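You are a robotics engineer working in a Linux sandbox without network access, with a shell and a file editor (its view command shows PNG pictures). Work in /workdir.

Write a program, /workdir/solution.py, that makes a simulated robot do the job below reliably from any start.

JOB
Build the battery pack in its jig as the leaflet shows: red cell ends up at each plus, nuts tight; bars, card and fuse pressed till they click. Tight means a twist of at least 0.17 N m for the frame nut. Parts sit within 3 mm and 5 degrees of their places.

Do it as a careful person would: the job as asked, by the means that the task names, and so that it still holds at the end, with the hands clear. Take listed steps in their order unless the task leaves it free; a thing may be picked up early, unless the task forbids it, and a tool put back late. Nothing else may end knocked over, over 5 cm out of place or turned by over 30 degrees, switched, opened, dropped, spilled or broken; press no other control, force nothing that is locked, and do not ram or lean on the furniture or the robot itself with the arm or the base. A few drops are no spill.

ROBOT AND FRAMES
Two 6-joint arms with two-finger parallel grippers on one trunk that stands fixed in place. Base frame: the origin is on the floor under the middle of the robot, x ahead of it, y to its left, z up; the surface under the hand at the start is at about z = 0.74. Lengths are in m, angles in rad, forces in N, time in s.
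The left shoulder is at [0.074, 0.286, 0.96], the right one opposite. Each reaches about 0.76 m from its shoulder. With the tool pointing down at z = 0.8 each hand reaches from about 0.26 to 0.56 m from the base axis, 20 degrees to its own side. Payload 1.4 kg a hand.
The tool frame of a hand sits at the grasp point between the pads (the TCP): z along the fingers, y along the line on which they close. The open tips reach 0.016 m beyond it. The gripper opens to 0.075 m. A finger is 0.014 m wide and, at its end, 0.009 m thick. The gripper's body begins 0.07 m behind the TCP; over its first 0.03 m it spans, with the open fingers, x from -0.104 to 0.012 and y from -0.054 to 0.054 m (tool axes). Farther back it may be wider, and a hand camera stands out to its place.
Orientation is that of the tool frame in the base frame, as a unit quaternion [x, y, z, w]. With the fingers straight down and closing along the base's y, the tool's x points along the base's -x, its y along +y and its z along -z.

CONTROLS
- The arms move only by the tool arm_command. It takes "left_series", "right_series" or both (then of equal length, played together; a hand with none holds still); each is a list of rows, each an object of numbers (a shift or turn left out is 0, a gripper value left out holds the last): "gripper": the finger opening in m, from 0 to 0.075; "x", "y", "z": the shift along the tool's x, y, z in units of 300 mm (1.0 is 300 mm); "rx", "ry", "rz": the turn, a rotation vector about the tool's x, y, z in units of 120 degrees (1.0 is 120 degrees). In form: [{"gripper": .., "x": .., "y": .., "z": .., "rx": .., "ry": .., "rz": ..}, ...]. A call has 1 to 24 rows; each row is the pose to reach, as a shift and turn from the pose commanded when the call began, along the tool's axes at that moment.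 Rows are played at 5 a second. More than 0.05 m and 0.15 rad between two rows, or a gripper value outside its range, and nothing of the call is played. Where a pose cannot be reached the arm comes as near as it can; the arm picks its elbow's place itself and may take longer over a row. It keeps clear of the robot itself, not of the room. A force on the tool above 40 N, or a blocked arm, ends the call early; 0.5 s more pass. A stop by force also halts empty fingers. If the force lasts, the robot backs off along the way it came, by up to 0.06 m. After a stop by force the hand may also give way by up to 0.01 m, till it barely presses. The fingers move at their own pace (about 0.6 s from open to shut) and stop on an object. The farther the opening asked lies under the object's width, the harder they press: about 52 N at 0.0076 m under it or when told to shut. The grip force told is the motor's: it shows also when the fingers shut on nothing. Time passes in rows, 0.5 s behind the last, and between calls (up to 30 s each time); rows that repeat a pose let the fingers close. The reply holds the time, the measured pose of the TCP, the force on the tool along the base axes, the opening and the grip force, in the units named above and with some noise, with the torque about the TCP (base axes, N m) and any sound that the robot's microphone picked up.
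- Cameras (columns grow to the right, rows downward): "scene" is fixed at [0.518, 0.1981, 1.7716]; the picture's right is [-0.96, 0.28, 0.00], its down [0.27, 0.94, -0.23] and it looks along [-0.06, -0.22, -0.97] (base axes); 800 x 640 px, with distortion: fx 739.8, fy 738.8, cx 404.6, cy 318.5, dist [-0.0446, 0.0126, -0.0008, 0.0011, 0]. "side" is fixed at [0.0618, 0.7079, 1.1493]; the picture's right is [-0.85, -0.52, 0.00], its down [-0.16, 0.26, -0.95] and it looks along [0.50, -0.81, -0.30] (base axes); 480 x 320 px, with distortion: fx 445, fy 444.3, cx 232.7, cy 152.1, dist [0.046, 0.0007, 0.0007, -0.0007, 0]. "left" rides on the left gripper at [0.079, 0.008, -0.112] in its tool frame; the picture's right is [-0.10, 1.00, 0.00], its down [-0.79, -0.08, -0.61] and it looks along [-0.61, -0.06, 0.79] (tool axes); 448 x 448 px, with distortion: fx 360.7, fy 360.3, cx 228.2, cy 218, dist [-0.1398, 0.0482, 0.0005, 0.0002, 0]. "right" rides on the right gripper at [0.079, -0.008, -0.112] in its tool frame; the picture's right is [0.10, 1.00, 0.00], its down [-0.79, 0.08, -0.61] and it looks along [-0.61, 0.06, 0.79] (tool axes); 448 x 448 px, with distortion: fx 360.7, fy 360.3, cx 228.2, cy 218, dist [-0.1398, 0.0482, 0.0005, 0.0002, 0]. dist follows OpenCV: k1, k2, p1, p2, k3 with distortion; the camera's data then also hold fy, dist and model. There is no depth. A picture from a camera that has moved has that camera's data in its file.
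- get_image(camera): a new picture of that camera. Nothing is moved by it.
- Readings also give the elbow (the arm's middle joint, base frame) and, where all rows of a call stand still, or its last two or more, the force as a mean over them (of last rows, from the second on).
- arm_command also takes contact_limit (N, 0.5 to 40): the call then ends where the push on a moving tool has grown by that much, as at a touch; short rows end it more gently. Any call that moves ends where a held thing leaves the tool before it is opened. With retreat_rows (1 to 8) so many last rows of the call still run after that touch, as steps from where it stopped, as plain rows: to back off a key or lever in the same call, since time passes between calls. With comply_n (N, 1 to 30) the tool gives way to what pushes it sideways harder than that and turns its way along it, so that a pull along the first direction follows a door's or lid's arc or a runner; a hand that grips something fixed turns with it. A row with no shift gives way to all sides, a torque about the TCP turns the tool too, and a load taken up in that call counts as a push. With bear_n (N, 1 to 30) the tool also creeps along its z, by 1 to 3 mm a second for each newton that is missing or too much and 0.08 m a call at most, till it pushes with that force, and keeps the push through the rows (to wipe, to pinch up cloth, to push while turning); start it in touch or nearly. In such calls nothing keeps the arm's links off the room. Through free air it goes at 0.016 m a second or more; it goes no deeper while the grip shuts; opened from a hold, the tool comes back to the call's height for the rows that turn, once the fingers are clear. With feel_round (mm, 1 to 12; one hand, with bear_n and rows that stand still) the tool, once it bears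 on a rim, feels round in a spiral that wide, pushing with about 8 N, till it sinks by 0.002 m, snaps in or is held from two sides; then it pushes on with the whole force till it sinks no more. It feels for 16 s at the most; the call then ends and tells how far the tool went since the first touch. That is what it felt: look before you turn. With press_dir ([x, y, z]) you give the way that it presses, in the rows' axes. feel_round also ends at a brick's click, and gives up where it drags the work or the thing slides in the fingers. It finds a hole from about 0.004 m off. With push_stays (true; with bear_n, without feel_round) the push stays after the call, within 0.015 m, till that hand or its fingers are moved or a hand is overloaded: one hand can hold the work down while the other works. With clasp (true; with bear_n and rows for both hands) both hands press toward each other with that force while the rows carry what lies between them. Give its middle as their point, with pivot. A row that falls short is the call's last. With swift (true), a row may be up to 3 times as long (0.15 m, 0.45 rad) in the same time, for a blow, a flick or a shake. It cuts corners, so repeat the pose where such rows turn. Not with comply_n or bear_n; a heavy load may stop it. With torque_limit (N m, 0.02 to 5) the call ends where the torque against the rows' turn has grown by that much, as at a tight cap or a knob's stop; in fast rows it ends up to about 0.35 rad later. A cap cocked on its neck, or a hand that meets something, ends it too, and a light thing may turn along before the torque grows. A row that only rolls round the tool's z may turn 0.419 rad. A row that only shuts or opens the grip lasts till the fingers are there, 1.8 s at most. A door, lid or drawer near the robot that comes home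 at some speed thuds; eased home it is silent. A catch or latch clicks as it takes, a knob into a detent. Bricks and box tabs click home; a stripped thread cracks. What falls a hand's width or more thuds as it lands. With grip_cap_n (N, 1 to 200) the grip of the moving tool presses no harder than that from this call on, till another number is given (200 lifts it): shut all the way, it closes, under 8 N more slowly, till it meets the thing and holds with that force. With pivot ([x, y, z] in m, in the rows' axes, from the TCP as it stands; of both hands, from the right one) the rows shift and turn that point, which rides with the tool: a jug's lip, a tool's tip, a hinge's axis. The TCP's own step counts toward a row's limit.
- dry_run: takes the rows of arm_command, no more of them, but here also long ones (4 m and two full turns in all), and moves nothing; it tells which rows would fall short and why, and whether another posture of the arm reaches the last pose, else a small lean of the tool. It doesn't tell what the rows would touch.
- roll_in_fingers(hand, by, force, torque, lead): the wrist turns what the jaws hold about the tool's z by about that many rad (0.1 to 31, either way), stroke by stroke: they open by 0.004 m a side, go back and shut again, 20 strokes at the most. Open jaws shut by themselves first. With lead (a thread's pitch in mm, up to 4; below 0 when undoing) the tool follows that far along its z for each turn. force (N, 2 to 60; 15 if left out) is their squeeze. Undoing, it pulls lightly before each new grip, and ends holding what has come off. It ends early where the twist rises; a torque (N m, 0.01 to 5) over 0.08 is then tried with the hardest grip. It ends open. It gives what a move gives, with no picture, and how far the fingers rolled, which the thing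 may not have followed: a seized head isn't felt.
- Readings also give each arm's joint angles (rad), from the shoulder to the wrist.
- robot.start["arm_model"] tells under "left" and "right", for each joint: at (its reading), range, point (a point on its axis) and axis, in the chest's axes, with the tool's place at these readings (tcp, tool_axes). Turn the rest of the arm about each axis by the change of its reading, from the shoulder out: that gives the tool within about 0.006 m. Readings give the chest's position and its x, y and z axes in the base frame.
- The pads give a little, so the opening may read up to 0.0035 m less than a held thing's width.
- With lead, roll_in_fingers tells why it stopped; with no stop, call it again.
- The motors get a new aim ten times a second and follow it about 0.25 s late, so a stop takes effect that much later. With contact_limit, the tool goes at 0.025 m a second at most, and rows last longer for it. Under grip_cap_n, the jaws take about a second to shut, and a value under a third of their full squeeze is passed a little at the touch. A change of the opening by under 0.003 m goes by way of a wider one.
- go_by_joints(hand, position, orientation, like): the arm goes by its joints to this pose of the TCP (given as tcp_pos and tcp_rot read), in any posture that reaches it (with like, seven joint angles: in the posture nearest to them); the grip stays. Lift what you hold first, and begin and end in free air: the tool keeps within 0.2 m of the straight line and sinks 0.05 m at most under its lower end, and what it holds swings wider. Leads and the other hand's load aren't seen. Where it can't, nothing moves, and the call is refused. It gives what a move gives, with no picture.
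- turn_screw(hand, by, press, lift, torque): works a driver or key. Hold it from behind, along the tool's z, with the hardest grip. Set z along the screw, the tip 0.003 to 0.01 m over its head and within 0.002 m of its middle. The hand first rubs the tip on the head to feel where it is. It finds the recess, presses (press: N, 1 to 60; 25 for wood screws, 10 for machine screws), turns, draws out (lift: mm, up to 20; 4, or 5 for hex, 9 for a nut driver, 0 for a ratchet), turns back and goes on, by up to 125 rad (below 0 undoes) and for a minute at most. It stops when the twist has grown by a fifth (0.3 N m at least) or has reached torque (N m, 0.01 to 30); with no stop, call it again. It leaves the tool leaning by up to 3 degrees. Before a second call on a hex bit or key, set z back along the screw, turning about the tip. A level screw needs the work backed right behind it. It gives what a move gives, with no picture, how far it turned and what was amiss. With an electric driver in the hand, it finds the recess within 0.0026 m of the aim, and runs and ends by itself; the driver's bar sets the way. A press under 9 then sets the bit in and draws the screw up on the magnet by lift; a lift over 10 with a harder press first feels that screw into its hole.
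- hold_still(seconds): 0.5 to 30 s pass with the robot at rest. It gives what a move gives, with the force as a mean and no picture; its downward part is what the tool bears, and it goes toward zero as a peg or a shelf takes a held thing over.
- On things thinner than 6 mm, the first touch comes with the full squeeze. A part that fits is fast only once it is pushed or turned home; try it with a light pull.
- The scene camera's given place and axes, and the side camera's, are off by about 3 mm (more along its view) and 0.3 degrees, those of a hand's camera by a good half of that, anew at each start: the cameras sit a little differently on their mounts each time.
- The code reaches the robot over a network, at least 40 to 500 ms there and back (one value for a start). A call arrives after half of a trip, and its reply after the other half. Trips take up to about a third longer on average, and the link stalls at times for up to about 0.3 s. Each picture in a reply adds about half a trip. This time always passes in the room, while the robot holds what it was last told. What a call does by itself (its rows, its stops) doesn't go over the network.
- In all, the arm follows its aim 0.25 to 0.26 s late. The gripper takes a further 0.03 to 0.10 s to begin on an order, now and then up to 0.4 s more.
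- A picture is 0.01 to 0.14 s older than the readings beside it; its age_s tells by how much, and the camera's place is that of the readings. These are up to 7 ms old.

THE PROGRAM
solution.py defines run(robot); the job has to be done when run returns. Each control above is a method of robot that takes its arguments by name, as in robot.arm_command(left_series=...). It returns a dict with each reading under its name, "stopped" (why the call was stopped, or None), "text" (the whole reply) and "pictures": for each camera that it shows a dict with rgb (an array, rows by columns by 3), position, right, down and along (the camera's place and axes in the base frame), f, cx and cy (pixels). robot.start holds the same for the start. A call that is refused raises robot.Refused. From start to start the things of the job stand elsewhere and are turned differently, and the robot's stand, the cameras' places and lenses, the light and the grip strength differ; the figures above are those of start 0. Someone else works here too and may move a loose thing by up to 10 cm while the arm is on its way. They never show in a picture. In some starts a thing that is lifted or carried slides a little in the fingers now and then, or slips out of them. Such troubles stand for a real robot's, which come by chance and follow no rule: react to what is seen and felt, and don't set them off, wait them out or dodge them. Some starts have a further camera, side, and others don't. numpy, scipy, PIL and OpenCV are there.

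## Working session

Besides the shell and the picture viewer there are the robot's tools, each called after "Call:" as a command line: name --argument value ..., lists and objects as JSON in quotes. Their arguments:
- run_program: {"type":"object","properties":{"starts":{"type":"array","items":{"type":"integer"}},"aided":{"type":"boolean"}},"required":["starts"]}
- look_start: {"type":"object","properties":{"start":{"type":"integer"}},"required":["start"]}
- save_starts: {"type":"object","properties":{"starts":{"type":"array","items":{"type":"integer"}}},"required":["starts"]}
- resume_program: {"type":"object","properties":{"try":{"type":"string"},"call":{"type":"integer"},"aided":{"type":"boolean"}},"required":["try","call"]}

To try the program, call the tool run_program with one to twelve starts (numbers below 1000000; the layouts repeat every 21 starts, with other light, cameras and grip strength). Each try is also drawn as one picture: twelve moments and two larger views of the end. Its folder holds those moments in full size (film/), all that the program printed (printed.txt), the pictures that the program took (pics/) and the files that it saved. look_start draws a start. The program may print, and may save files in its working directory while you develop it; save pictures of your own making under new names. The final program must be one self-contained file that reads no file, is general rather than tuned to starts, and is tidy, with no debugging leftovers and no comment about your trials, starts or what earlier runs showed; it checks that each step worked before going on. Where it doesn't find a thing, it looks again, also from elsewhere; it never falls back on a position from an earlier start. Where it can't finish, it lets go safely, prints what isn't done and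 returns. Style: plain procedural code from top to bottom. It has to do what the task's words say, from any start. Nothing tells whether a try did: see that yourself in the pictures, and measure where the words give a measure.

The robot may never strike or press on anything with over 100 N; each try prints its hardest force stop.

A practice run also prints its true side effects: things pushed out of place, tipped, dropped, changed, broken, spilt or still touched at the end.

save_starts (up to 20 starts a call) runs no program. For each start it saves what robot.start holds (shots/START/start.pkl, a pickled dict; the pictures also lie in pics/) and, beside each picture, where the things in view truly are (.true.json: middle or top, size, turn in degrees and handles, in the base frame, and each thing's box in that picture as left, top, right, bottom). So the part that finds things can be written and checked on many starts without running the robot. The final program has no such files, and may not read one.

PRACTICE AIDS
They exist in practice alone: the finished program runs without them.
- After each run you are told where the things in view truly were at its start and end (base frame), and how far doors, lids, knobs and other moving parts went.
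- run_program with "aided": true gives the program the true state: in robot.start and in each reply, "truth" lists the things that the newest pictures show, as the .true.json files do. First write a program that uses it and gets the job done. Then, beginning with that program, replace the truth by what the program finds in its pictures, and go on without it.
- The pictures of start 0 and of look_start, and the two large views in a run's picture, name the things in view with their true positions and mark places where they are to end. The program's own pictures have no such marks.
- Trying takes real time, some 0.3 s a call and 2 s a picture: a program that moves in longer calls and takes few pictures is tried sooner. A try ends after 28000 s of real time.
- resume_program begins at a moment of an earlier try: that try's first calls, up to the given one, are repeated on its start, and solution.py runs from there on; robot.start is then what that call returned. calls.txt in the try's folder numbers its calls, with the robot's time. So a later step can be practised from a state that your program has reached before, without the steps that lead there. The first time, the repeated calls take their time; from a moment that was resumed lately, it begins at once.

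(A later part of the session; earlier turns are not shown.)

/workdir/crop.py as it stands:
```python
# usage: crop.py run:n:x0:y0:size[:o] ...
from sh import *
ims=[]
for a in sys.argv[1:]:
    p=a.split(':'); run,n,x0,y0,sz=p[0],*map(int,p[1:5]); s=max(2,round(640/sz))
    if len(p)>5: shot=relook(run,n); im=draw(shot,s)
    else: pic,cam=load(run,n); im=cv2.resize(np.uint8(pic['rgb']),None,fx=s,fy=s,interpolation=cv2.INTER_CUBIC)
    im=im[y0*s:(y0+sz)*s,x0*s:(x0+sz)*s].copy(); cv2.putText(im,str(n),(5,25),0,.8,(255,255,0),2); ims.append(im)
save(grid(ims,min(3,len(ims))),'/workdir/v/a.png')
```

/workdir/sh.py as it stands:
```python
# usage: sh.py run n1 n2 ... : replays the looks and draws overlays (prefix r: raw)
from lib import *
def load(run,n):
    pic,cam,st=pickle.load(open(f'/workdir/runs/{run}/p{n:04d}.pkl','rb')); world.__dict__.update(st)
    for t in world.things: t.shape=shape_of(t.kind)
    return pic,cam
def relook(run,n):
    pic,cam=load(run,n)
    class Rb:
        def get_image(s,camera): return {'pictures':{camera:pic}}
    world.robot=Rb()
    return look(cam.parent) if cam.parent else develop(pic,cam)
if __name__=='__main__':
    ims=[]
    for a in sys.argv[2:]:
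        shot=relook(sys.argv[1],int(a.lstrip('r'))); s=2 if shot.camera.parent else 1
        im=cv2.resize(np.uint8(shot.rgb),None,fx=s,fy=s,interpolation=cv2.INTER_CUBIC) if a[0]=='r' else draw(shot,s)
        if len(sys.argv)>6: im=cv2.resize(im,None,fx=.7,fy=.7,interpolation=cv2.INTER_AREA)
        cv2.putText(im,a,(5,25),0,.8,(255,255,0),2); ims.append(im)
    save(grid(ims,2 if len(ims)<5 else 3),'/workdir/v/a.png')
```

Call:
run_program --starts '[21,22,24,38,23,30]'

```text
start 21: the program ran to its end; ended at 325 s after 166 calls; force stops 1, the hardest at 46 N; side effects: none; picture: runs/016_start21/film.png
truly, at the start (base frame, m): 
truly, at the end (base frame, m): 
2 0.0 30.9] F[-0.7 -0.3 -1.7] gap27.6  
  149 t300 arm_ r n24 d[35.1 326.9 121.7] got[32.0 325.1 121.0] F[0.1 -1.0 -1.0] gap27.6  
  150 t303 arm_ r n8 d[-9.5 28.1 -102.1] got[-7.9 27.9 -100.8] F[-0.1 -0.4 0.7] gap27.6  
  151 look r hand [-0.8 -1.3 0.2 0.1 0.0 0.1] holder 0.82/0.25[1.3 0.0 0.2 0.1 -0.0 -0.1] card 0.89/0.69[1.2 -0.1 0.3 0.0 0.1 0.1] fuse 0.96/0.91[-0.1 0.1 0.1 0.2 0.8 0.1]
  152 t305 arm_ r n3 d[4.3 3.6 -17.1] got[5.6 2.7 -19.0] F[-0.6 -1.5 0.7] gap27.6  
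  153 t306 arm_ r n2 d[-1.0 0.5 2.1] got[-1.8 0.4 0.5] F[1.2 1.3 -1.1] gap27.6  
  154 look r hand [0.1 -0.4 -0.0 0.1 -0.1 0.1] fuse 0.94/0.76[-0.2 0.0 0.0 -0.0 0.8 0.0]
  155 t308 arm_ r n2 d[0.8 0.7 -0.6] got[1.5 1.3 1.2] F[0.2 1.1 1.1] gap27.6  
  156 t309 arm_ r n2 d[-0.5 -0.7 -1.8] got[-0.1 0.3 -2.2] F[0.2 0.3 2.6] gap27.6  
  157 t310 arm_ r n2 d[-0.5 -1.1 0.3] got[-1.1 -0.8 -0.1] F[1.0 -0.1 -0.1] gap27.6  
  158 t311 arm_ r n2 d[0.5 -0.3 0.4] got[0.4 -0.5 0.0] F[-0.1 2.0 -1.0] gap27.6  
      from [-0.2 -0.2 12.6]
  159 t314 arm_ r n10 d[0.0 -0.0 0.0] got[3.4 -0.7 -8.8] F[-3.4 -1.6 7.3] gap27.6 {'bear_n': 6, 'press_dir': [0.8735281551401455, 0.007659913073214231, 0.48671335291849976]} 
      to   [3.4 -0.6 4.5]
  160 look r hand [-3.3 -0.2 0.7 -0.1 0.0 0.2] fuse 0.84/0.35[0.3 0.0 -0.1 0.0 -0.1 0.0]
      out 7.3 fuse [5.8 -0.7 7.0] [0.5 -2.0 -0.5]
      from [5.8 -0.7 7.0]
  161 t316 arm_ r n10 d[0.0 -0.0 -0.0] got[2.4 0.1 -6.8] F[-6.8 0.6 5.8] gap27.6 {'bear_n': 28, 'press_dir': [0.8879935724707099, -0.0004525348290201703, 0.45985564089498576]} stopped in row 6 (right hand): the force on the tool passed its limit at 46 N (the readings are from after the stop); the commanded pose is now the measured one heard: snap stops so far: 1, the hardest at 46 N stopped in row 6 (right hand): the force on the tool passed its limit at 46 N (the readings are from after the stop); the commanded pose is now the measured one
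      to   [7.7 -1.4 -0.2]
  162 t318 arm_ r n3 d[0.0 0.0 -0.0] got[2.2 -0.6 0.2] F[-0.9 -0.8 0.4] gap34.8   stops so far: 1, the hardest at 46 N
  163 t319 arm_ r n4 d[0.2 -0.6 40.4] got[-0.8 -1.2 37.2] F[-0.3 -0.1 -1.6] gap34.8   stops so far: 1, the hardest at 46 N
  164 look r hand [0.2 0.4 -0.9 -0.1 0.0 -0.0] fuse 0.90/0.80[-0.5 1.2 0.7 -0.4 -1.3 0.2]
      out 0.9 fuse [7.1 -0.2 0.4] [-0.5 -7.4 -2.2]
SEAT fuse True
CHECKPOINT 164 real 406s
  165 t325 arm_ r n19 d[-189.3 -465.2 168.8] got[-186.5 -464.4 168.9] F[0.0 0.2 -1.8] gap34.8   stops so far: 1, the hardest at 46 N

start 22: the program ran to its end; ended at 470 s after 259 calls; force stops 0; side effects: pack card on the floor; picture: runs/016_start22/film.png
truly, at the start (base frame, m): 
truly, at the end (base frame, m): 
p.float64(0.93), '[393.2 160.0 764.6]', np.float64(0.0))]
  227 t431 arm_ l n4 d[-103.3 -2.6 0.7] got[-102.5 -3.4 0.6] F[0.6 0.3 -0.5] gap74.9  
  228 look l hand [-0.9 -0.5 -0.5 0.0 -0.1 0.0] 
   search fuse 1.05 None [(np.float64(1.05), '[379.7 159.9 764.6]', np.float64(0.0)), (np.float64(0.76), '[331.2 158.0 764.6]', np.float64(0.0))]
  229 t434 arm_ l n8 d[200.6 146.0 1.8] got[198.2 145.4 2.2] F[-2.0 -0.4 0.7] gap74.9  
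  230 look l hand [-0.3 -0.3 0.3 0.1 -0.0 -0.1] 
   search fuse 1.05 None []
  231 t437 arm_ l n4 d[-96.1 0.9 -3.4] got[-93.6 2.7 -5.4] F[2.5 0.5 -0.4] gap74.9  
  232 look l hand [-0.2 1.5 -0.3 -0.1 -0.0 -0.3] 
   search fuse 1.05 None [(np.float64(0.98), '[347.8 145.2 764.6]', np.float64(0.0))]
  233 t439 arm_ l n4 d[-102.4 -4.0 -0.9] got[-103.1 -3.7 -1.0] F[2.2 0.4 -0.4] gap74.9  
  234 look l hand [0.1 0.5 -0.5 -0.2 -0.1 -0.2] 
   search fuse 1.05 None []
  235 t442 arm_ l n9 d[-45.5 252.0 90.7] got[-46.2 251.0 88.6] F[0.7 0.5 -1.4] gap74.9  
no fuse is to be seen
  237 t444 arm_ l n2 d[0.0 -0.0 0.0] got[0.1 0.5 0.2] F[0.0 0.3 -0.5] gap74.9  
  238 t445 arm_ r n2 d[0.0 0.0 -0.0] got[0.0 0.0 0.0] F[0.6 -0.6 -0.3] gap75.1  
   search fuse 1.25 None [(np.float64(1.02), '[676.3 64.9 746.6]', np.float64(0.0))]
   search fuse 1 True [(np.float64(1.02), '[676.3 64.9 746.6]', np.float64(0.0))]
the fuse cannot be reached
  242 t450 arm_ l n2 d[0.0 -0.0 0.0] got[0.0 0.1 0.2] F[-0.5 -0.9 -1.0] gap74.9  
  243 t451 arm_ r n2 d[0.0 0.0 -0.0] got[0.0 0.0 0.1] F[0.2 -0.2 -0.7] gap75.1  
the fuse cannot be reached
  245 t454 arm_ l n2 d[0.0 -0.0 0.0] got[0.1 0.1 0.1] F[0.2 0.4 -0.1] gap74.9  
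  246 t455 arm_ r n2 d[0.0 0.0 -0.0] got[-0.1 0.0 0.0] F[0.4 -0.1 0.4] gap75.1  
the fuse cannot be reached
  248 t458 arm_ l n2 d[0.0 -0.0 0.0] got[0.0 0.0 0.0] F[0.2 -0.9 -0.5] gap74.9  
  249 t459 arm_ r n2 d[0.0 0.0 -0.0] got[0.0 0.0 0.0] F[0.8 0.5 0.0] gap75.1  
the fuse cannot be reached
  251 t462 arm_ l n2 d[0.0 -0.0 0.0] got[0.0 0.0 0.0] F[-0.1 -0.8 0.1] gap74.9  
  252 t463 arm_ r n2 d[0.0 0.0 -0.0] got[0.0 0.0 0.0] F[0.0 0.3 -0.2] gap75.1  
the fuse cannot be reached
  254 t465 arm_ l n2 d[0.0 -0.0 0.0] got[0.0 0.0 0.0] F[-0.2 0.8 -0.3] gap74.9  
  255 t466 arm_ r n2 d[0.0 0.0 -0.0] got[0.0 0.0 0.0] F[1.0 0.0 0.2] gap75.1  
the fuse cannot be reached
  257 t469 arm_ l n2 d[0.0 -0.0 0.0] got[0.0 0.1 0.0] F[-0.4 -0.5 0.1] gap74.9  
  258 t470 arm_ r n2 d[0.0 0.0 -0.0] got[0.0 0.0 0.0] F[0.6 -0.1 0.4] gap75.1  
SEAT fuse False
CHECKPOINT 258 real 631s

start 24: the program ran to its end; ended at 415 s after 201 calls; force stops 1, the hardest at 40 N; side effects: none; picture: runs/016_start24/film.png
truly, at the start (base frame, m): 
truly, at the end (base frame, m): 
62.7   stops so far: 1, the hardest at 40 N
  180 t374 arm_ r n4 d[-0.1 0.1 40.1] got[-0.1 0.1 38.9] F[-4.6 1.4 -0.1] gap43.7   stops so far: 1, the hardest at 40 N
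  182 t379 arm_ r n15 d[-420.3 -174.1 140.2] got[-421.0 -171.5 142.4] F[1.0 -2.1 0.9] gap43.7   stops so far: 1, the hardest at 40 N
   search fuse 1.25 True [(np.float64(1.28), '[725.9 -289.6 743.6]', np.float64(0.0)), (np.float64(0.94), '[686.1 -308.4 743.6]', np.float64(0.0))]
DRAG fuse right [726.1 -291.3 743.6] shift [-86.6 -50.0 0.0] z [ 0.66  0.38 -0.64] x [-0.56 -0.32 -0.77]
  185 t387 arm_ r n17 d[494.1 213.8 -179.7] got[493.3 209.4 -182.1] F[-2.1 0.0 1.4] gap0.1   stops so far: 1, the hardest at 40 N
  186 look r hand [0.2 -0.4 0.4 0.1 0.1 -0.0] fuse 0.76/0.82[-0.0 -0.3 -0.3 1.3 0.0 -0.0]
  187 t389 arm_ r n3 d[0.5 5.7 -17.2] got[-0.4 6.9 -17.7] F[-3.9 -0.3 0.8] gap0.1   stops so far: 1, the hardest at 40 N
  188 look r hand [1.2 -1.5 -0.4 0.3 0.1 0.1] fuse 0.82/0.93[-0.0 0.0 -0.4 0.2 0.0 -0.0]
  189 t391 arm_ r n3 d[1.5 0.8 -15.6] got[1.6 1.9 -14.7] F[-5.0 0.4 1.8] gap0.1   stops so far: 1, the hardest at 40 N
  190 t394 arm_ r n10 d[-0.0 -0.0 0.0] got[10.1 -1.1 -3.2] F[-3.2 -0.6 6.9] gap0.1 {'bear_n': 5, 'press_dir': [0.7668290469514236, -0.0027083635273870026, 0.6418456804548703]}  stops so far: 1, the hardest at 40 N
  191 t398 arm_ r n17 d[-86.9 -50.0 -0.6] got[-80.0 -43.8 -7.9] F[5.5 1.4 3.2] gap0.1 {'bear_n': 5, 'press_dir': [0.7919699104321747, 0.0268213490384209, 0.6099707174986455]}  stops so far: 1, the hardest at 40 N
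  192 t400 arm_ r n4 d[0.0 0.2 39.7] got[-12.3 -1.9 23.4] F[0.5 1.1 -1.6] gap0.1   stops so far: 1, the hardest at 40 N
  193 look r hand [1.1 1.6 1.6 -0.2 0.1 -0.0] fuse!! 0.33/0.78
  195 dry every row is in reach
PICK fuse right at[647.3 -334.4 743.6] cost 18.9 legs 2 pitch 23/23 pad[-5.5 -0.0 22.0]
  196 t407 arm_ r n6 d[8.2 3.2 20.2] got[7.3 2.8 24.2] F[4.2 -0.7 0.3] gap42.6   stops so far: 1, the hardest at 40 N
LOSE fuse [647.3 -334.4 743.7]
  197 look r hand [1.5 -0.6 0.5 0.1 0.3 -0.0] 
LOSE fuse [647.3 -334.4 743.7]
the fuse is not where it was
  198 t409 arm_ l n2 d[-0.0 -0.0 0.0] got[0.0 -0.1 0.0] F[0.5 -0.4 -1.0] gap62.7   stops so far: 1, the hardest at 40 N
  199 t411 arm_ r n4 d[-0.1 0.1 40.0] got[2.4 0.8 39.7] F[-3.4 0.4 -0.8] gap42.6   stops so far: 1, the hardest at 40 N
SEAT fuse False
CHECKPOINT 199 real 518s
  200 t414 arm_ r n14 d[-420.9 -176.0 138.9] got[-420.1 -174.2 143.0] F[1.6 -2.4 0.7] gap42.6   stops so far: 1, the hardest at 40 N

start 38: the program ran to its end; ended at 1034 s after 478 calls; force stops 3, the hardest at 48 N; side effects: none; picture: runs/016_start38/film.png
truly, at the start (base frame, m): 
truly, at the end (base frame, m): 
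h plus cell 1.05 True [(np.float64(1.28), '[590.0 -122.0 741.5]', np.float64(1.0)), (np.float64(1.01), '[642.4 -117.2 750.6]', np.float64(0.0))]
  449 t954 arm_ r n14 d[-255.1 -381.8 86.0] got[-255.8 -383.8 84.0] F[2.4 -3.0 0.8] gap74.7   stops so far: 3, the hardest at 48 N
the fuse cannot be reached
  451 t956 arm_ l n2 d[-0.0 0.0 -0.0] got[0.0 0.0 0.0] F[0.0 0.3 -0.4] gap74.7   stops so far: 3, the hardest at 48 N
  452 t957 arm_ r n2 d[0.0 -0.0 -0.0] got[0.0 0.1 0.0] F[0.9 -2.3 0.1] gap74.7   stops so far: 3, the hardest at 48 N
   search yellow bar 1.25 None []
   search card 1.25 None []
   search yellow bar 1 None []
   search card 1 None []
the fuse cannot be reached
  456 t973 arm_ l n2 d[-0.0 0.0 -0.0] got[0.0 0.0 0.0] F[-0.3 0.5 -0.8] gap74.7   stops so far: 3, the hardest at 48 N
  457 t974 arm_ r n2 d[0.0 -0.0 -0.0] got[0.0 0.0 0.0] F[0.9 -0.5 -0.3] gap74.7   stops so far: 3, the hardest at 48 N
   search yellow bar 1.25 None []
   search card 1.25 None []
   search yellow bar 1 None []
   search card 1 None []
the fuse cannot be reached
  461 t988 arm_ l n2 d[-0.0 0.0 -0.0] got[0.0 0.0 0.0] F[0.7 0.3 0.2] gap74.7   stops so far: 3, the hardest at 48 N
  462 t989 arm_ r n2 d[0.0 -0.0 -0.0] got[0.0 0.0 0.0] F[-0.2 -0.3 -0.7] gap74.7   stops so far: 3, the hardest at 48 N
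   search yellow bar 1.25 None []
   search card 1.25 None []
   search yellow bar 1 None []
   search card 1 None []
the fuse cannot be reached
  466 t1003 arm_ l n2 d[-0.0 0.0 -0.0] got[0.0 0.0 0.0] F[0.8 0.1 -0.6] gap74.7   stops so far: 3, the hardest at 48 N
  467 t1004 arm_ r n2 d[0.0 -0.0 -0.0] got[0.0 0.0 0.0] F[0.1 -0.6 -0.3] gap74.7   stops so far: 3, the hardest at 48 N
   search yellow bar 1.25 None []
   search card 1.25 None []
   search yellow bar 1 None []
   search card 1 None []
the fuse cannot be reached
  471 t1017 arm_ l n2 d[-0.0 0.0 -0.0] got[0.0 -0.1 0.0] F[0.1 -0.2 -0.1] gap74.7   stops so far: 3, the hardest at 48 N
  472 t1018 arm_ r n2 d[0.0 -0.0 -0.0] got[0.0 0.0 0.0] F[-0.1 -0.4 0.1] gap74.7   stops so far: 3, the hardest at 48 N
   search yellow bar 1.25 None []
   search card 1.25 None []
   search yellow bar 1 None []
   search card 1 None []
the fuse cannot be reached
  476 t1033 arm_ l n2 d[-0.0 0.0 -0.0] got[0.0 0.0 0.0] F[0.6 0.0 -0.4] gap74.7   stops so far: 3, the hardest at 48 N
  477 t1034 arm_ r n2 d[0.0 -0.0 -0.0] got[0.0 0.0 0.0] F[0.3 -1.1 -0.7] gap74.7   stops so far: 3, the hardest at 48 N
SEAT fuse False
CHECKPOINT 477 real 1459s

start 23: the program ran to its end; ended at 634 s after 303 calls; force stops 1, the hardest at 40 N; side effects: none; picture: runs/016_start23/film.png
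truly, at the start (base frame, m): 
truly, at the end (base frame, m): 
 be reached
  281 t601 arm_ l n2 d[0.0 -0.0 0.0] got[0.0 0.0 0.0] F[-0.4 0.8 0.6] gap62.3   stops so far: 1, the hardest at 40 N
  282 t602 arm_ r n2 d[0.0 -0.0 -0.0] got[0.0 0.0 0.0] F[0.7 0.7 0.6] gap65.6   stops so far: 1, the hardest at 40 N
   search fuse 1.25 None [(np.float64(0.86), '[355.1 -409.8 737.9]', np.float64(0.0)), (np.float64(0.85), '[407.4 -61.6 756.3]', np.float64(0.0))]
   search fuse 1 None [(np.float64(0.86), '[355.1 -409.8 737.9]', np.float64(0.0)), (np.float64(0.85), '[407.4 -61.6 756.3]', np.float64(0.0))]
the fuse cannot be reached
  286 t609 arm_ l n2 d[0.0 -0.0 0.0] got[0.0 0.0 0.0] F[0.4 -0.5 0.0] gap62.3   stops so far: 1, the hardest at 40 N
  287 t610 arm_ r n2 d[0.0 -0.0 -0.0] got[0.0 0.0 0.0] F[0.4 -0.5 0.7] gap65.6   stops so far: 1, the hardest at 40 N
   search fuse 1.25 None [(np.float64(0.88), '[355.1 -409.8 737.9]', np.float64(0.0)), (np.float64(0.83), '[407.4 -61.6 756.3]', np.float64(0.0))]
   search fuse 1 None [(np.float64(0.88), '[355.1 -409.8 737.9]', np.float64(0.0)), (np.float64(0.83), '[407.4 -61.6 756.3]', np.float64(0.0))]
the fuse cannot be reached
  291 t617 arm_ l n2 d[0.0 -0.0 0.0] got[0.0 0.0 0.0] F[-0.2 0.1 0.6] gap62.3   stops so far: 1, the hardest at 40 N
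  292 t618 arm_ r n2 d[0.0 -0.0 -0.0] got[0.0 0.0 0.0] F[0.3 0.2 -0.8] gap65.6   stops so far: 1, the hardest at 40 N
   search fuse 1.25 None [(np.float64(0.87), '[355.1 -409.8 737.9]', np.float64(0.0)), (np.float64(0.83), '[407.4 -61.6 756.3]', np.float64(0.0))]
   search fuse 1 None [(np.float64(0.87), '[355.1 -409.8 737.9]', np.float64(0.0)), (np.float64(0.83), '[407.4 -61.6 756.3]', np.float64(0.0))]
the fuse cannot be reached
  296 t625 arm_ l n2 d[0.0 -0.0 0.0] got[0.0 0.0 0.0] F[-0.2 -0.4 0.3] gap62.3   stops so far: 1, the hardest at 40 N
  297 t626 arm_ r n2 d[0.0 -0.0 -0.0] got[0.0 0.0 0.0] F[1.0 0.8 0.2] gap65.6   stops so far: 1, the hardest at 40 N
   search fuse 1.25 None [(np.float64(0.87), '[355.1 -409.8 737.9]', np.float64(0.0)), (np.float64(0.84), '[407.4 -61.6 756.3]', np.float64(0.0))]
   search fuse 1 None [(np.float64(0.87), '[355.1 -409.8 737.9]', np.float64(0.0)), (np.float64(0.84), '[407.4 -61.6 756.3]', np.float64(0.0))]
the fuse cannot be reached
  301 t632 arm_ l n2 d[0.0 -0.0 0.0] got[0.0 0.0 0.0] F[0.5 -0.5 -0.1] gap62.3   stops so far: 1, the hardest at 40 N
  302 t633 arm_ r n2 d[0.0 -0.0 -0.0] got[0.0 0.0 0.0] F[0.0 0.1 -0.3] gap65.6   stops so far: 1, the hardest at 40 N
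SEAT fuse False
CHECKPOINT 302 real 843s

start 30: the program ran to its end; ended at 820 s after 404 calls; force stops 0; side effects: none; picture: runs/016_start30/film.png
truly, at the start (base frame, m): 
truly, at the end (base frame, m): 
.6 -22.1] F[-1.6 0.5 0.0] gap42.6  
  384 look r hand [0.9 0.2 0.4 -0.0 0.1 -0.1] 
  385 t780 arm_ r n3 d[1.3 0.1 -19.5] got[2.1 -0.3 -20.0] F[-0.4 -0.1 1.3] gap42.6  
  386 t781 arm_ r n3 d[0.0 -0.0 -0.0] got[-0.8 0.1 -0.3] F[-0.2 0.0 0.9] gap27.8  
  387 t783 arm_ r n4 d[0.1 -0.1 40.3] got[0.7 0.2 38.3] F[0.2 0.0 -1.7] gap27.8  
  388 t789 arm_ r n24 d[13.8 299.8 88.9] got[12.8 299.0 91.1] F[0.2 0.2 0.5] gap27.8  
  389 t791 arm_ r n5 d[-1.5 1.4 -68.0] got[-0.3 2.5 -67.0] F[-0.7 0.7 0.9] gap27.8  
  390 look r hand [0.6 0.5 -0.4 0.0 0.1 -0.1] fuse 0.86/0.78[0.5 -0.0 0.2 -0.0 -3.1 0.1]
  391 t793 arm_ r n3 d[2.2 -0.9 -18.3] got[3.2 -1.9 -17.1] F[-0.5 -1.7 0.9] gap27.8  
  392 t794 arm_ r n2 d[-1.1 1.1 -1.1] got[-0.7 1.8 -1.0] F[-0.4 -1.9 1.0] gap27.8  
  393 look r hand [0.2 0.4 -0.4 0.0 0.1 -0.1] fuse 0.93/0.76[0.5 0.0 0.2 -0.1 -1.0 0.1]
  394 t796 arm_ r n2 d[0.1 -1.1 -1.7] got[0.5 -0.2 -2.0] F[-1.0 -1.8 0.5] gap27.8  
  395 t797 arm_ r n2 d[-0.5 -0.8 0.2] got[0.0 -0.9 -0.4] F[-0.2 -1.0 0.0] gap27.8  
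      from [0.4 -0.1 12.4]
  396 t800 arm_ r n10 d[-0.0 0.0 0.0] got[1.2 0.2 -2.3] F[-2.9 -2.2 7.7] gap27.8 {'bear_n': 6, 'press_dir': [0.8919185302014377, 0.0009051547109292247, 0.4521952191015022]} 
      to   [2.5 -0.6 10.1]
  397 look r hand [-0.9 1.0 -1.0 -0.1 -0.2 0.2] fuse 0.87/0.69[0.8 0.0 0.1 -0.1 -0.9 0.1]
      out 11.7 fuse [2.8 0.5 11.5] [-0.1 -2.1 -0.6]
      from [2.8 0.5 11.5]
  398 t809 arm_ r n10 d[0.0 0.0 0.0] got[1.8 0.4 -8.8] F[-0.4 0.7 0.9] gap27.8 {'bear_n': 6, 'press_dir': [0.9029886457378243, -0.003743264389703705, 0.4296481044299848], 'feel_round': 5} stopped in row 10 (right hand): it sank and bears again, or is held from two sides; the commanded pose is now the measured one the right tool went since the first touch: [0.0018, -0.0008, -0.0103] heard: snap stopped in row 10 (right hand): it sank and bears again, or is held from two sides; the commanded pose is now the measured one
      to   [6.1 0.1 2.4]
  399 look r hand [2.1 0.2 -2.4 -0.1 -0.1 -0.3] fuse 0.95/0.62[1.6 -0.0 0.3 -0.1 -0.6 0.1]
  400 t811 arm_ r n3 d[-0.0 0.0 0.0] got[-0.1 0.1 -0.3] F[-0.6 -0.8 1.3] gap34.7  
  401 t812 arm_ r n4 d[0.5 -0.6 40.5] got[0.0 -0.7 37.2] F[0.6 -0.5 -2.5] gap34.7  
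  402 look r hand [1.5 -0.3 -0.5 0.1 0.0 -0.2] fuse 0.65/0.56[-0.8 0.2 -1.0 0.4 2.0 -0.2]
      out 1.4 fuse [4.0 0.5 0.8] [1.5 -3.1 -0.1]
SEAT fuse True
CHECKPOINT 402 real 1042s
  403 t819 arm_ r n24 d[-140.9 -648.7 163.0] got[-137.2 -649.4 164.4] F[0.7 -0.9 -0.5] gap34.7
```

```bash
cd /workdir; cat > lg.sh <<'E'
#!/bin/bash
# lg.sh run [from] [to]
f=/workdir/runs/$1/log.txt; [ -f $f ] || f=/workdir/runs/$1/printed.txt
sed -e "s/; the commanded pose is now the measured one//g; s/, 'press_dir': \[[^]]*\]//; s/stopped in row [0-9]* ([a-z]* hand): //g; s/stops so far: [0-9]*, the hardest at [0-9]* N//; s/np.float64//g; s/ (the readings are from after the stop)//g; s/it sank and bears again, or is held from two sides/SANK/g; s/the [a-z]* tool went since the first touch://; s/the force on the tool passed its limit at/FORCE/g; s/ arm_ / /; s/-0\.0/0/g; s/ 0\.0/ 0/g" $f | awk -v a=${2:-0} -v b=${3:-99999} '{ if ($1 ~ /^[0-9]+$/) n=$1+0; if (n>=a && n<=b) print }' | cut -c1-${W:-260}
E
cat > ev.sh <<'E'
#!/bin/bash
# key events
/workdir/lg.sh $1 $2 $3 | grep -v "^  [0-9]* \(look\|dry\)\|^   search\|CHECKP" | awk '!/^  [0-9]+ t/ || /bear_n|heard|FORCE|roll|stopped|blocked/' | sed 's/ n10 d\[[^]]*\]//; s/F\[[^]]*\] //' | cut -c1-${W:-170} | uniq
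E
chmod +x ev.sh; for s in 21 30; do echo == $s; ./ev.sh 016_start$s; done
```

```text
== 21
PICK holder left at[518.7 56.7 738.0] cost 1.0 legs 1 pitch 23/23 pad[0 0 11.0]
      from [0.4 0.3 8.6]
  36 t92 l got[-0.7 -1.6 -9.0] gap55.5 {'bear_n': 6} 
      to   [-1.1 -1.8 -0.5]
      out 0.6 holder [0.3 -0.7 0.4] [0 0.3 -0.1]
      out 0.7 holder [-1.2 -0.4 0.6] [0.0 0.3 0]
DRAG frame left [635.4 80.7 738.1] shift [-100.0 0 0] z [ 0.54 -0.54 -0.64] x [-0.45  0.45 -0.77]
  47 t109 l got[10.5 -4.7 -1.5] gap0.0 {'bear_n': 5} 
  48 t113 l n17 d[-99.6 -1.5 0.3] got[-87.7 -7.4 -2.1] gap0.0 {'bear_n': 5} 
DRAGGED [-91.6 3.9 0.4 0.1 0 6.0]
PICK card right at[547.4 -382.5 742.6] cost 2.1 legs 1 pitch 35/37 pad[0.0 0 30.0]
      from [-0.1 -0.4 14.8]
  70 t149 r got[5.3 0.5 -2.3] gap58.6 {'bear_n': 6} 
      to   [5.9 0.4 12.8]
      out 14.2 card [6.8 -0.1 14.1] [0.1 -2.0 -0.2]
      from [6.8 -0.1 14.1]
  72 t167 r got[4.9 -6.7 -0.8] gap58.6 {'bear_n': 6, 'feel_round': 5}   [0.0037, 0048, 0003]
      to   [12.7 -5.5 13.8]
      out 15.7 card [12.5 -4.7 14.4] [2.1 -5.6 1.7]
      from [0.0 -0.3 14.3]
  82 t179 r got[4.6 1.9 -2.3] gap58.6 {'bear_n': 6} 
      to   [5.4 2.1 12.5]
      out 13.9 card [6.3 1.2 13.7] [0.1 -2.7 -0.4]
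      from [6.3 1.2 13.7]
  84 t196 r got[-3.6 -7.1 -1.4] gap58.6 {'bear_n': 6, 'feel_round': 5}   [0032, 0079, 0002]
      to   [4.0 -4.8 12.8]
      out 14.9 card [5.1 -5.8 13.9] [1.6 -5.7 -0.2]
      from [-0.1 -0.4 14.4]
  96 t211 r got[6.6 2.1 -3.1] gap58.6 {'bear_n': 6} 
      to   [8.0 1.1 12.1]
      out 14.2 card [8.1 0.6 13.8] [0.4 -2.7 -0.3]
      from [8.1 0.6 13.8]
  98 t228 r got[-0.3 -7.7 -2.6] gap58.6 {'bear_n': 6, 'feel_round': 5}   [0004, 0073, 0005]
      to   [10.2 -6.5 12.1]
      out 14.9 card [11.3 -5.7 13.8] [1.7 -7.9 1.0]
      from [0.0 0 14.3]
  110 t243 r got[0.8 -0.3 -13.7] gap58.6 {'bear_n': 6} 
      to   [1.3 -0.6 1.0]
      out 2.2 card [0.1 0 2.0] [0.2 -1.1 -0.3]
      from [0.1 0 2.0]
  112 t246 r got[4.2 -0.6 -8.5] gap58.6 {'bear_n': 28}  heard: snap
      to   [5.8 -1.8 -6.2]
      out -1.5 card [12.6 -2.3 -2.6] [-2.0 -0.6 -9.9]
SEAT card True
PICK fuse right at[459.3 -270.9 742.3] cost 16.7 legs 2 pitch 8/8 pad[-5.5 0 22.0]
PICK fuse right at[363.3 -385.6 742.8] cost 6.6 legs 1 pitch -29/59 pad[-5.5 0 22.0]
      from [-0.2 -0.2 12.6]
  159 t314 r got[3.4 -0.7 -8.8] gap27.6 {'bear_n': 6} 
      to   [3.4 -0.6 4.5]
      out 7.3 fuse [5.8 -0.7 7.0] [0.5 -2.0 -0.5]
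      from [5.8 -0.7 7.0]
  161 t316 r got[2.4 0.1 -6.8] gap27.6 {'bear_n': 28} FORCE 46 N heard: snap  FORCE 46 N
      to   [7.7 -1.4 -0.2]
      out 0.9 fuse [7.1 -0.2 0.4] [-0.5 -7.4 -2.2]
SEAT fuse True
== 30
PICK holder left at[503.1 248.2 738.9] cost 0.3 legs 1 pitch 7/8 pad[0.0 0 11.0]
      from [-0.1 0.1 9.0]
  34 t89 l got[-0.1 0 -9.1] gap55.7 {'bear_n': 6} 
      to   [-0.1 0.5 -0.1]
      out 0.9 holder [0.8 -0.3 0.6] [0.1 0 -0.1]
      out 0.7 holder [0.8 -0.6 0.6] [0 0.2 0]
PICK card right at[497.8 -199.3 743.6] cost 4.8 legs 1 pitch 20/22 pad[-6.0 0 30.0]
      from [-0.2 0 15.0]
  64 t130 r got[2.1 -0.8 -3.1] gap58.5 {'bear_n': 6} 
      to   [1.9 -0.8 12.2]
      out 14.2 card [1.9 0.8 13.9] [-0.2 -2.6 -0.1]
      from [1.9 0.8 13.9]
  66 t147 r got[-2.4 -6.8 -1.3] gap58.5 {'bear_n': 6, 'feel_round': 5}   [0.0, 0086, 0005]
      to   [1.4 -5.8 12.8]
      out 15.7 card [5.2 -6.5 14.7] [1.4 -8.6 0.7]
      from [0 -0.5 14.5]
  76 t159 r got[2.0 -0.7 -2.3] gap58.5 {'bear_n': 6} 
      to   [2.7 -1.7 12.3]
      out 14.0 card [2.2 -1.0 13.8] [-0.3 0 -0.1]
      from [2.2 -1.0 13.8]
  78 t177 r got[-6.5 -5.1 -1.7] gap58.5 {'bear_n': 6, 'feel_round': 5}   [0039, 0071, 0011]
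      to   [-2.3 -6.2 12.1]
      out 13.9 card [3.4 -7.1 13.4] [0.5 -7.1 1.0]
      from [0.4 0 14.6]
  87 t187 r got[2.1 -0.2 -2.1] gap58.5 {'bear_n': 6} 
      to   [2.9 -0.7 12.9]
      out 13.8 card [2.2 -0.1 13.6] [-0.3 1.1 -0.2]
      from [2.2 -0.1 13.6]
  89 t205 r got[0.7 -7.2 -1.3] gap58.5 {'bear_n': 6, 'feel_round': 5}   [0.002, 0082, 0]
      to   [4.8 -6.6 12.7]
      out 16.2 card [8.2 -6.7 15.0] [2.0 -7.3 -0.1]
      from [0.1 0.7 15.4]
  102 t220 r got[1.3 -0.6 -3.0] gap58.5 {'bear_n': 6} 
      to   [1.7 0 12.7]
      out 14.0 card [2.0 0.2 13.8] [-0.4 -0.3 -0.1]
      from [2.0 0.2 13.8]
  104 t238 r got[-7.4 5.2 -0.8] gap58.5 {'bear_n': 6, 'feel_round': 5}   [0048, 0027, 0007]
      to   [-3.5 4.6 12.9]
      out 15.2 card [1.6 2.1 14.3] [-1.3 -6.3 -0.4]
the card does not go into its place
      from [0.5 0.1 14.6]
  116 t255 r got[0.1 -0.4 -1.3] gap58.5 {'bear_n': 6} 
      to   [1.3 -0.7 13.4]
      out 13.8 card [0.7 -0.5 13.8] [0.0 1.1 0.1]
      from [0.7 -0.5 13.8]
  118 t273 r got[-0.3 -3.5 -1.8] gap58.5 {'bear_n': 6, 'feel_round': 5}   [0.0009, 0056, 0007]
      to   [3.0 -3.6 12.7]
      out 14.4 card [4.7 -5.5 13.8] [0.7 -3.8 1.3]
      from [-0.1 -0.1 14.0]
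  127 t283 r got[0.6 -0.1 -1.9] gap58.5 {'bear_n': 6} 
      to   [0.9 -0.1 12.3]
      out 13.1 card [0.9 -1.1 12.9] [-0.4 1.2 -0.1]
      from [0.9 -1.1 12.9]
  129 t300 r got[-2.3 -2.0 -2.2] gap58.5 {'bear_n': 6, 'feel_round': 5}   [001, 0037, 0014]
      to   [2.3 -2.7 11.7]
      out 12.5 card [4.1 -4.9 12.1] [-0.5 -2.9 -0.7]
      from [-0.2 0 14.1]
  141 t314 r got[-0.3 -0.1 -11.5] gap58.5 {'bear_n': 6} 
      to   [-0.2 -0.3 2.9]
      out 4.3 card [-1.6 -0.4 4.1] [0.2 -0.1 -0.4]
      from [-1.6 -0.4 4.1]
  143 t331 r got[1.3 3.0 -4.5] gap58.5 {'bear_n': 6, 'feel_round': 5}   [0.0017, 0006, 0039]
      to   [0 2.6 -0.6]
      out 0.7 card [-0.8 -0.1 0.5] [-0.4 0.4 -0.2]
PICK card right at[496.2 -199.2 743.7] cost 1.9 legs 1 pitch 32/37 pad[0 0 30.0]
      from [-0.2 -0.2 15.6]
  164 t358 r got[2.5 1.0 -2.7] gap58.6 {'bear_n': 6} 
      to   [2.2 1.2 13.0]
      out 13.7 card [2.5 1.3 13.6] [0.1 -1.6 0]
      from [2.5 1.3 13.6]
  166 t376 r got[-6.3 8.3 -0.5] gap58.6 {'bear_n': 6, 'feel_round': 5}   [0036, 006, 0003]
      to   [-1.8 8.2 12.7]
      out 15.0 card [1.0 6.0 14.0] [-1.5 -5.6 -1.7]
      from [-0.2 0.1 15.4]
  178 t390 r got[1.6 0.1 -3.4] gap58.6 {'bear_n': 6} 
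      to   [1.6 -0.1 12.6]
      out 13.6 card [1.7 1.0 13.6] [0.1 -0.8 0.1]
      from [1.7 1.0 13.6]
  180 t408 r got[-7.0 7.7 -1.0] gap58.6 {'bear_n': 6, 'feel_round': 5}   [0036, 0047, 0007]
      to   [-2.3 6.9 12.5]
      out 14.5 card [1.5 4.8 13.9] [-0.9 -5.9 -2.1]
      from [-4.4 -1.0 12.6]
  194 t425 r got[0.0 -0.9 -7.5] gap58.6 {'bear_n': 6} 
      to   [-3.8 -2.5 6.0]
      out 5.1 card [-9.0 -0.8 4.8] [-0.4 1.9 0.8]
      from [-9.0 -0.8 4.8]
  196 t428 r got[4.5 -1.7 -12.3] gap58.6 {'bear_n': 28} 
      to   [-0.9 -4.5 -6.4]
      out -8.0 card [-1.3 -2.8 -8.9] [-1.7 1.1 0.6]
the card does not sit in its place
PICK card right at[347.6 46.2 746.1] cost 3.1 legs 1 pitch 43/44 pad[0 0 34.0]
      from [-0.2 1.0 15.4]
  227 t461 r got[4.1 -0.1 -2.2] gap58.5 {'bear_n': 6} 
      to   [4.2 1.2 13.1]
      out 14.0 card [5.0 2.0 13.8] [-0.1 -1.4 -0.6]
      from [5.0 2.0 13.8]
  229 t479 r got[-0.4 -8.3 -0.1] gap58.5 {'bear_n': 6, 'feel_round': 5}   [0.0001, 009, 0007]
      to   [5.6 -5.7 13.3]
      out 15.8 card [7.2 -5.5 14.6] [2.2 -4.2 0]
      from [0.2 -0.3 14.9]
  241 t493 r got[5.3 1.3 -2.4] gap58.5 {'bear_n': 6} 
      to   [6.8 1.0 12.8]
      out 13.8 card [6.3 1.1 13.7] [0.1 -1.5 -0.6]
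      from [6.3 1.1 13.7]
  243 t510 r got[-2.9 -5.9 -0.6] gap58.5 {'bear_n': 6, 'feel_round': 5}   [001, 0081, 0003]
      to   [4.7 -4.3 12.7]
      out 15.2 card [7.5 -5.9 14.2] [1.6 -5.1 -0.4]
      from [0.3 0.3 15.3]
  255 t524 r got[5.1 -0.1 -3.3] gap58.5 {'bear_n': 6} 
      to   [7.0 0.3 12.4]
      out 13.8 card [8.2 0.6 13.5] [0.3 -4.8 -0.5]
      from [8.2 0.6 13.5]
  257 t542 r got[-1.6 -6.6 -0.3] gap58.5 {'bear_n': 6, 'feel_round': 5}   [0.0005, 0088, 0006]
      to   [8.1 -5.4 13.0]
      out 15.8 card [11.6 -6.6 14.3] [2.5 -8.9 -0.5]
      from [0.0 0.4 14.0]
  271 t558 r got[4.8 -0.3 -1.7] gap58.5 {'bear_n': 6} 
      to   [6.3 0.3 12.8]
      out 13.8 card [6.8 0.5 13.6] [0.2 -3.3 -0.8]
      from [6.8 0.5 13.6]
  273 t576 r got[-7.0 6.6 -0.7] gap58.5 {'bear_n': 6, 'feel_round': 5}   [0047, 0039, 0005]
      to   [2.0 6.3 12.0]
      out 13.7 card [5.1 4.4 13.4] [-0.2 -7.8 -1.9]
the card does not go into its place
      from [0 0.1 14.7]
  284 t593 r got[9.2 0.8 -1.5] gap58.6 {'bear_n': 6} 
      to   [11.1 0.5 13.9]
      out 14.2 card [10.3 0 14.0] [-0.2 -1.4 -0.3]
      from [10.3 0 14.0]
  286 t611 r got[-2.6 -6.2 -0.9] gap58.6 {'bear_n': 6, 'feel_round': 5}   [0024, 0077, 0002]
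      to   [9.7 -5.4 13.5]
      out 15.2 card [12.5 -6.9 14.2] [1.2 -8.6 0.4]
      from [-2.0 -0.5 13.3]
  300 t627 r got[0.3 -0.1 -0.4] gap58.6 {'bear_n': 6} 
      to   [-1.8 0.2 13.0]
      out 13.2 card [-2.4 -0.3 13.0] [-0.4 -0.1 -0.1]
      from [-2.4 -0.3 13.0]
  302 t631 r got[0.4 -0.1 -8.1] gap58.6 {'bear_n': 6, 'feel_round': 5} SANK  [0.0003, 0001, 0089] SANK
      to   [-0.4 0.8 5.1]
      out 4.7 card [-2.0 0.8 4.1] [1.0 -0.5 -0.4]
      from [0.4 0.4 14.5]
  311 t642 r got[9.4 -0.4 -1.5] gap58.6 {'bear_n': 6} 
      to   [11.6 0.1 13.8]
      out 14.2 card [11.2 -0.6 13.9] [-0.2 -2.0 -0.4]
      from [11.2 -0.6 13.9]
  313 t659 r got[-3.2 -6.5 -1.1] gap58.6 {'bear_n': 6, 'feel_round': 5}   [0029, 0076, 0002]
      to   [10.4 -6.3 13.0]
      out 14.7 card [12.7 -7.7 13.9] [0.8 -8.3 1.1]
      from [-0.4 0.1 14.2]
  326 t674 r got[5.8 0.6 -1.0] gap58.6 {'bear_n': 6} 
      to   [6.1 1.9 13.6]
      out 14.1 card [6.3 2.1 13.9] [-0.1 -1.6 0.6]
      from [6.3 2.1 13.9]
  328 t691 r got[2.3 -8.3 -1.3] gap58.6 {'bear_n': 6, 'feel_round': 5}   [0.002, 0065, 0]
      to   [10.7 -5.5 13.0]
      out 15.1 card [12.8 -3.7 14.1] [1.4 -8.6 2.8]
the card does not go into its place
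      from [7.6 -6.0 15.4]
  331 t696 r got[-0.3 -0.4 -0.5] gap58.6 {'bear_n': 3} 
      to   [6.6 -7.6 14.0]
      from [6.6 -7.6 14.0]
  332 t698 r got[0.0 -0.2 -0.1] gap58.6 {'bear_n': 3} 
      to   [6.4 -8.2 13.7]
      from [6.4 -8.2 13.7]
  333 t701 r got[0.1 -0.3 0.3] gap58.6 {'bear_n': 3} 
      to   [6.5 -8.6 13.9]
LOSE card [504.9 -208.1 756.3]
the card cannot be reached
SEAT card False
PICK fuse right at[375.3 -151.6 741.8] cost 18.8 legs 2 pitch 15/15 pad[-5.5 0 22.0]
PICK fuse right at[312.7 -147.5 741.7] cost 9.4 legs 1 pitch -21/67 pad[-5.5 0 22.0]
      from [0.4 -0.1 12.4]
  396 t800 r got[1.2 0.2 -2.3] gap27.8 {'bear_n': 6} 
      to   [2.5 -0.6 10.1]
      out 11.7 fuse [2.8 0.5 11.5] [-0.1 -2.1 -0.6]
      from [2.8 0.5 11.5]
  398 t809 r got[1.8 0.4 -8.8] gap27.8 {'bear_n': 6, 'feel_round': 5} SANK  [0.0018, 0008, 0103] heard: snap SANK
      to   [6.1 0.1 2.4]
      out 1.4 fuse [4.0 0.5 0.8] [1.5 -3.1 -0.1]
SEAT fuse True
```

```bash
cd /workdir; OMP_NUM_THREADS=1 python crop.py 016_start30:65:90:120:260 016_start30:65:90:120:260:o 016_start30:142:90:120:260 016_start21:111:90:120:260 016_start21:115:90:150:260 016_start30:397:90:120:260 | tail -1; ./lg.sh 016_start30 56 68;  ./lg.sh 016_start21 110 116
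```

```text
  56 t120 r n3 d[0.6 0.8 -19.4] got[1.2 -1.1 -21.5] F[3.3 2.7 1.0] gap58.5  
  57 t121 r n2 d[-0.5 2.0 2.1] got[-0.4 2.1 1.2] F[0.8 -0.1 -1.3] gap58.5  
  58 look r hand [-0.7 -1.8 1.6 0.2 -0.2 0.1] card 0.81/0.84[-0.8 0 -0.1 -0.1 2.3 -0.1]
  59 t122 r n2 d[-2.0 1.6 -0.5] got[-0.8 2.7 0.1] F[0.9 1.3 0.3] gap58.5  
  60 t124 r n2 d[-0.7 -1.2 -0.6] got[-1.4 -1.5 -0.9] F[1.8 1.9 -0.4] gap58.5  
  61 t125 r n2 d[0.6 0.2 0.3] got[0.1 0 0] F[0.7 0.5 -0.9] gap58.5  
  62 t126 r n2 d[0.5 0.2 0.3] got[1.3 1.7 1.0] F[-0.5 -1.3 -0.3] gap58.5  
  63 t127 r n2 d[-0.9 -1.3 -0.7] got[-1.2 -1.3 -0.5] F[0.1 1.0 -0.6] gap58.5  
      from [-0.2 0 15.0]
  64 t130 r n10 d[0 0 0] got[2.1 -0.8 -3.1] F[-1.3 -0.5 7.6] gap58.5 {'bear_n': 6} 
      to   [1.9 -0.8 12.2]
  65 look r hand [-0.3 1.3 -1.5 -0.2 -0.3 -0.1] card 0.76/0.79[0.4 0 0.2 0 -1.2 -0.2]
      out 14.2 card [1.9 0.8 13.9] [-0.2 -2.6 -0.1]
      from [1.9 0.8 13.9]
  66 t147 r n10 d[0.0 0 0] got[-2.4 -6.8 -1.3] F[0.1 -1.9 7.4] gap58.5 {'bear_n': 6, 'feel_round': 5}   [0.0, 0086, 0005]
      to   [1.4 -5.8 12.8]
  67 look r hand [-3.3 -0.7 0.3 0.2 -0.6 0.3] card 0.63/0.73[0.6 0 0.1 0.1 -2.1 -0.1]
      out 15.7 card [5.2 -6.5 14.7] [1.4 -8.6 0.7]
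      out 15.7 card [5.2 -6.5 14.7] [1.4 -8.6 0.7]
  68 t149 r n2 d[0.1 -0.2 9.2] got[-6.8 -5.4 2.2] F[0.0 0.5 0.3] gap58.5  
  110 t243 r n10 d[0 0 0] got[0.8 -0.3 -13.7] F[-2.0 -1.4 5.9] gap58.6 {'bear_n': 6} 
      to   [1.3 -0.6 1.0]
  111 look r hand [0.0 0.6 -0.9 -0.3 -0.1 0] card 0.86/0.71[-0.3 0 0.3 0 -0.8 0.1]
      out 2.2 card [0.1 0 2.0] [0.2 -1.1 -0.3]
      from [0.1 0 2.0]
  112 t246 r n10 d[0 0 0] got[4.2 -0.6 -8.5] F[-15.4 -3.4 28.6] gap58.6 {'bear_n': 28}  heard: snap
      to   [5.8 -1.8 -6.2]
  113 t248 r n3 d[0.0 0 0] got[-0.5 0.5 -3.9] F[-7.2 -1.6 13.3] gap65.8  
  114 t249 r n4 d[0.0 -0.5 40.4] got[-3.8 -1.8 33.7] F[-0.9 -1.0 -2.2] gap65.6  
  115 look r hand [-0.2 0.1 -0.3 -0.3 0.1 0.2] holder!! 0.26/0.62 card 0.55/0.74[6.9 -0.4 3.3 -1.7 2.4 -9.1]
      out -1.5 card [12.6 -2.3 -2.6] [-2.0 -0.6 -9.9]
SEAT card True
CHECKPOINT 115 real 328s
PICK fuse right at[459.3 -270.9 742.3] cost 16.7 legs 2 pitch 8/8 pad[-5.5 0 22.0]
```

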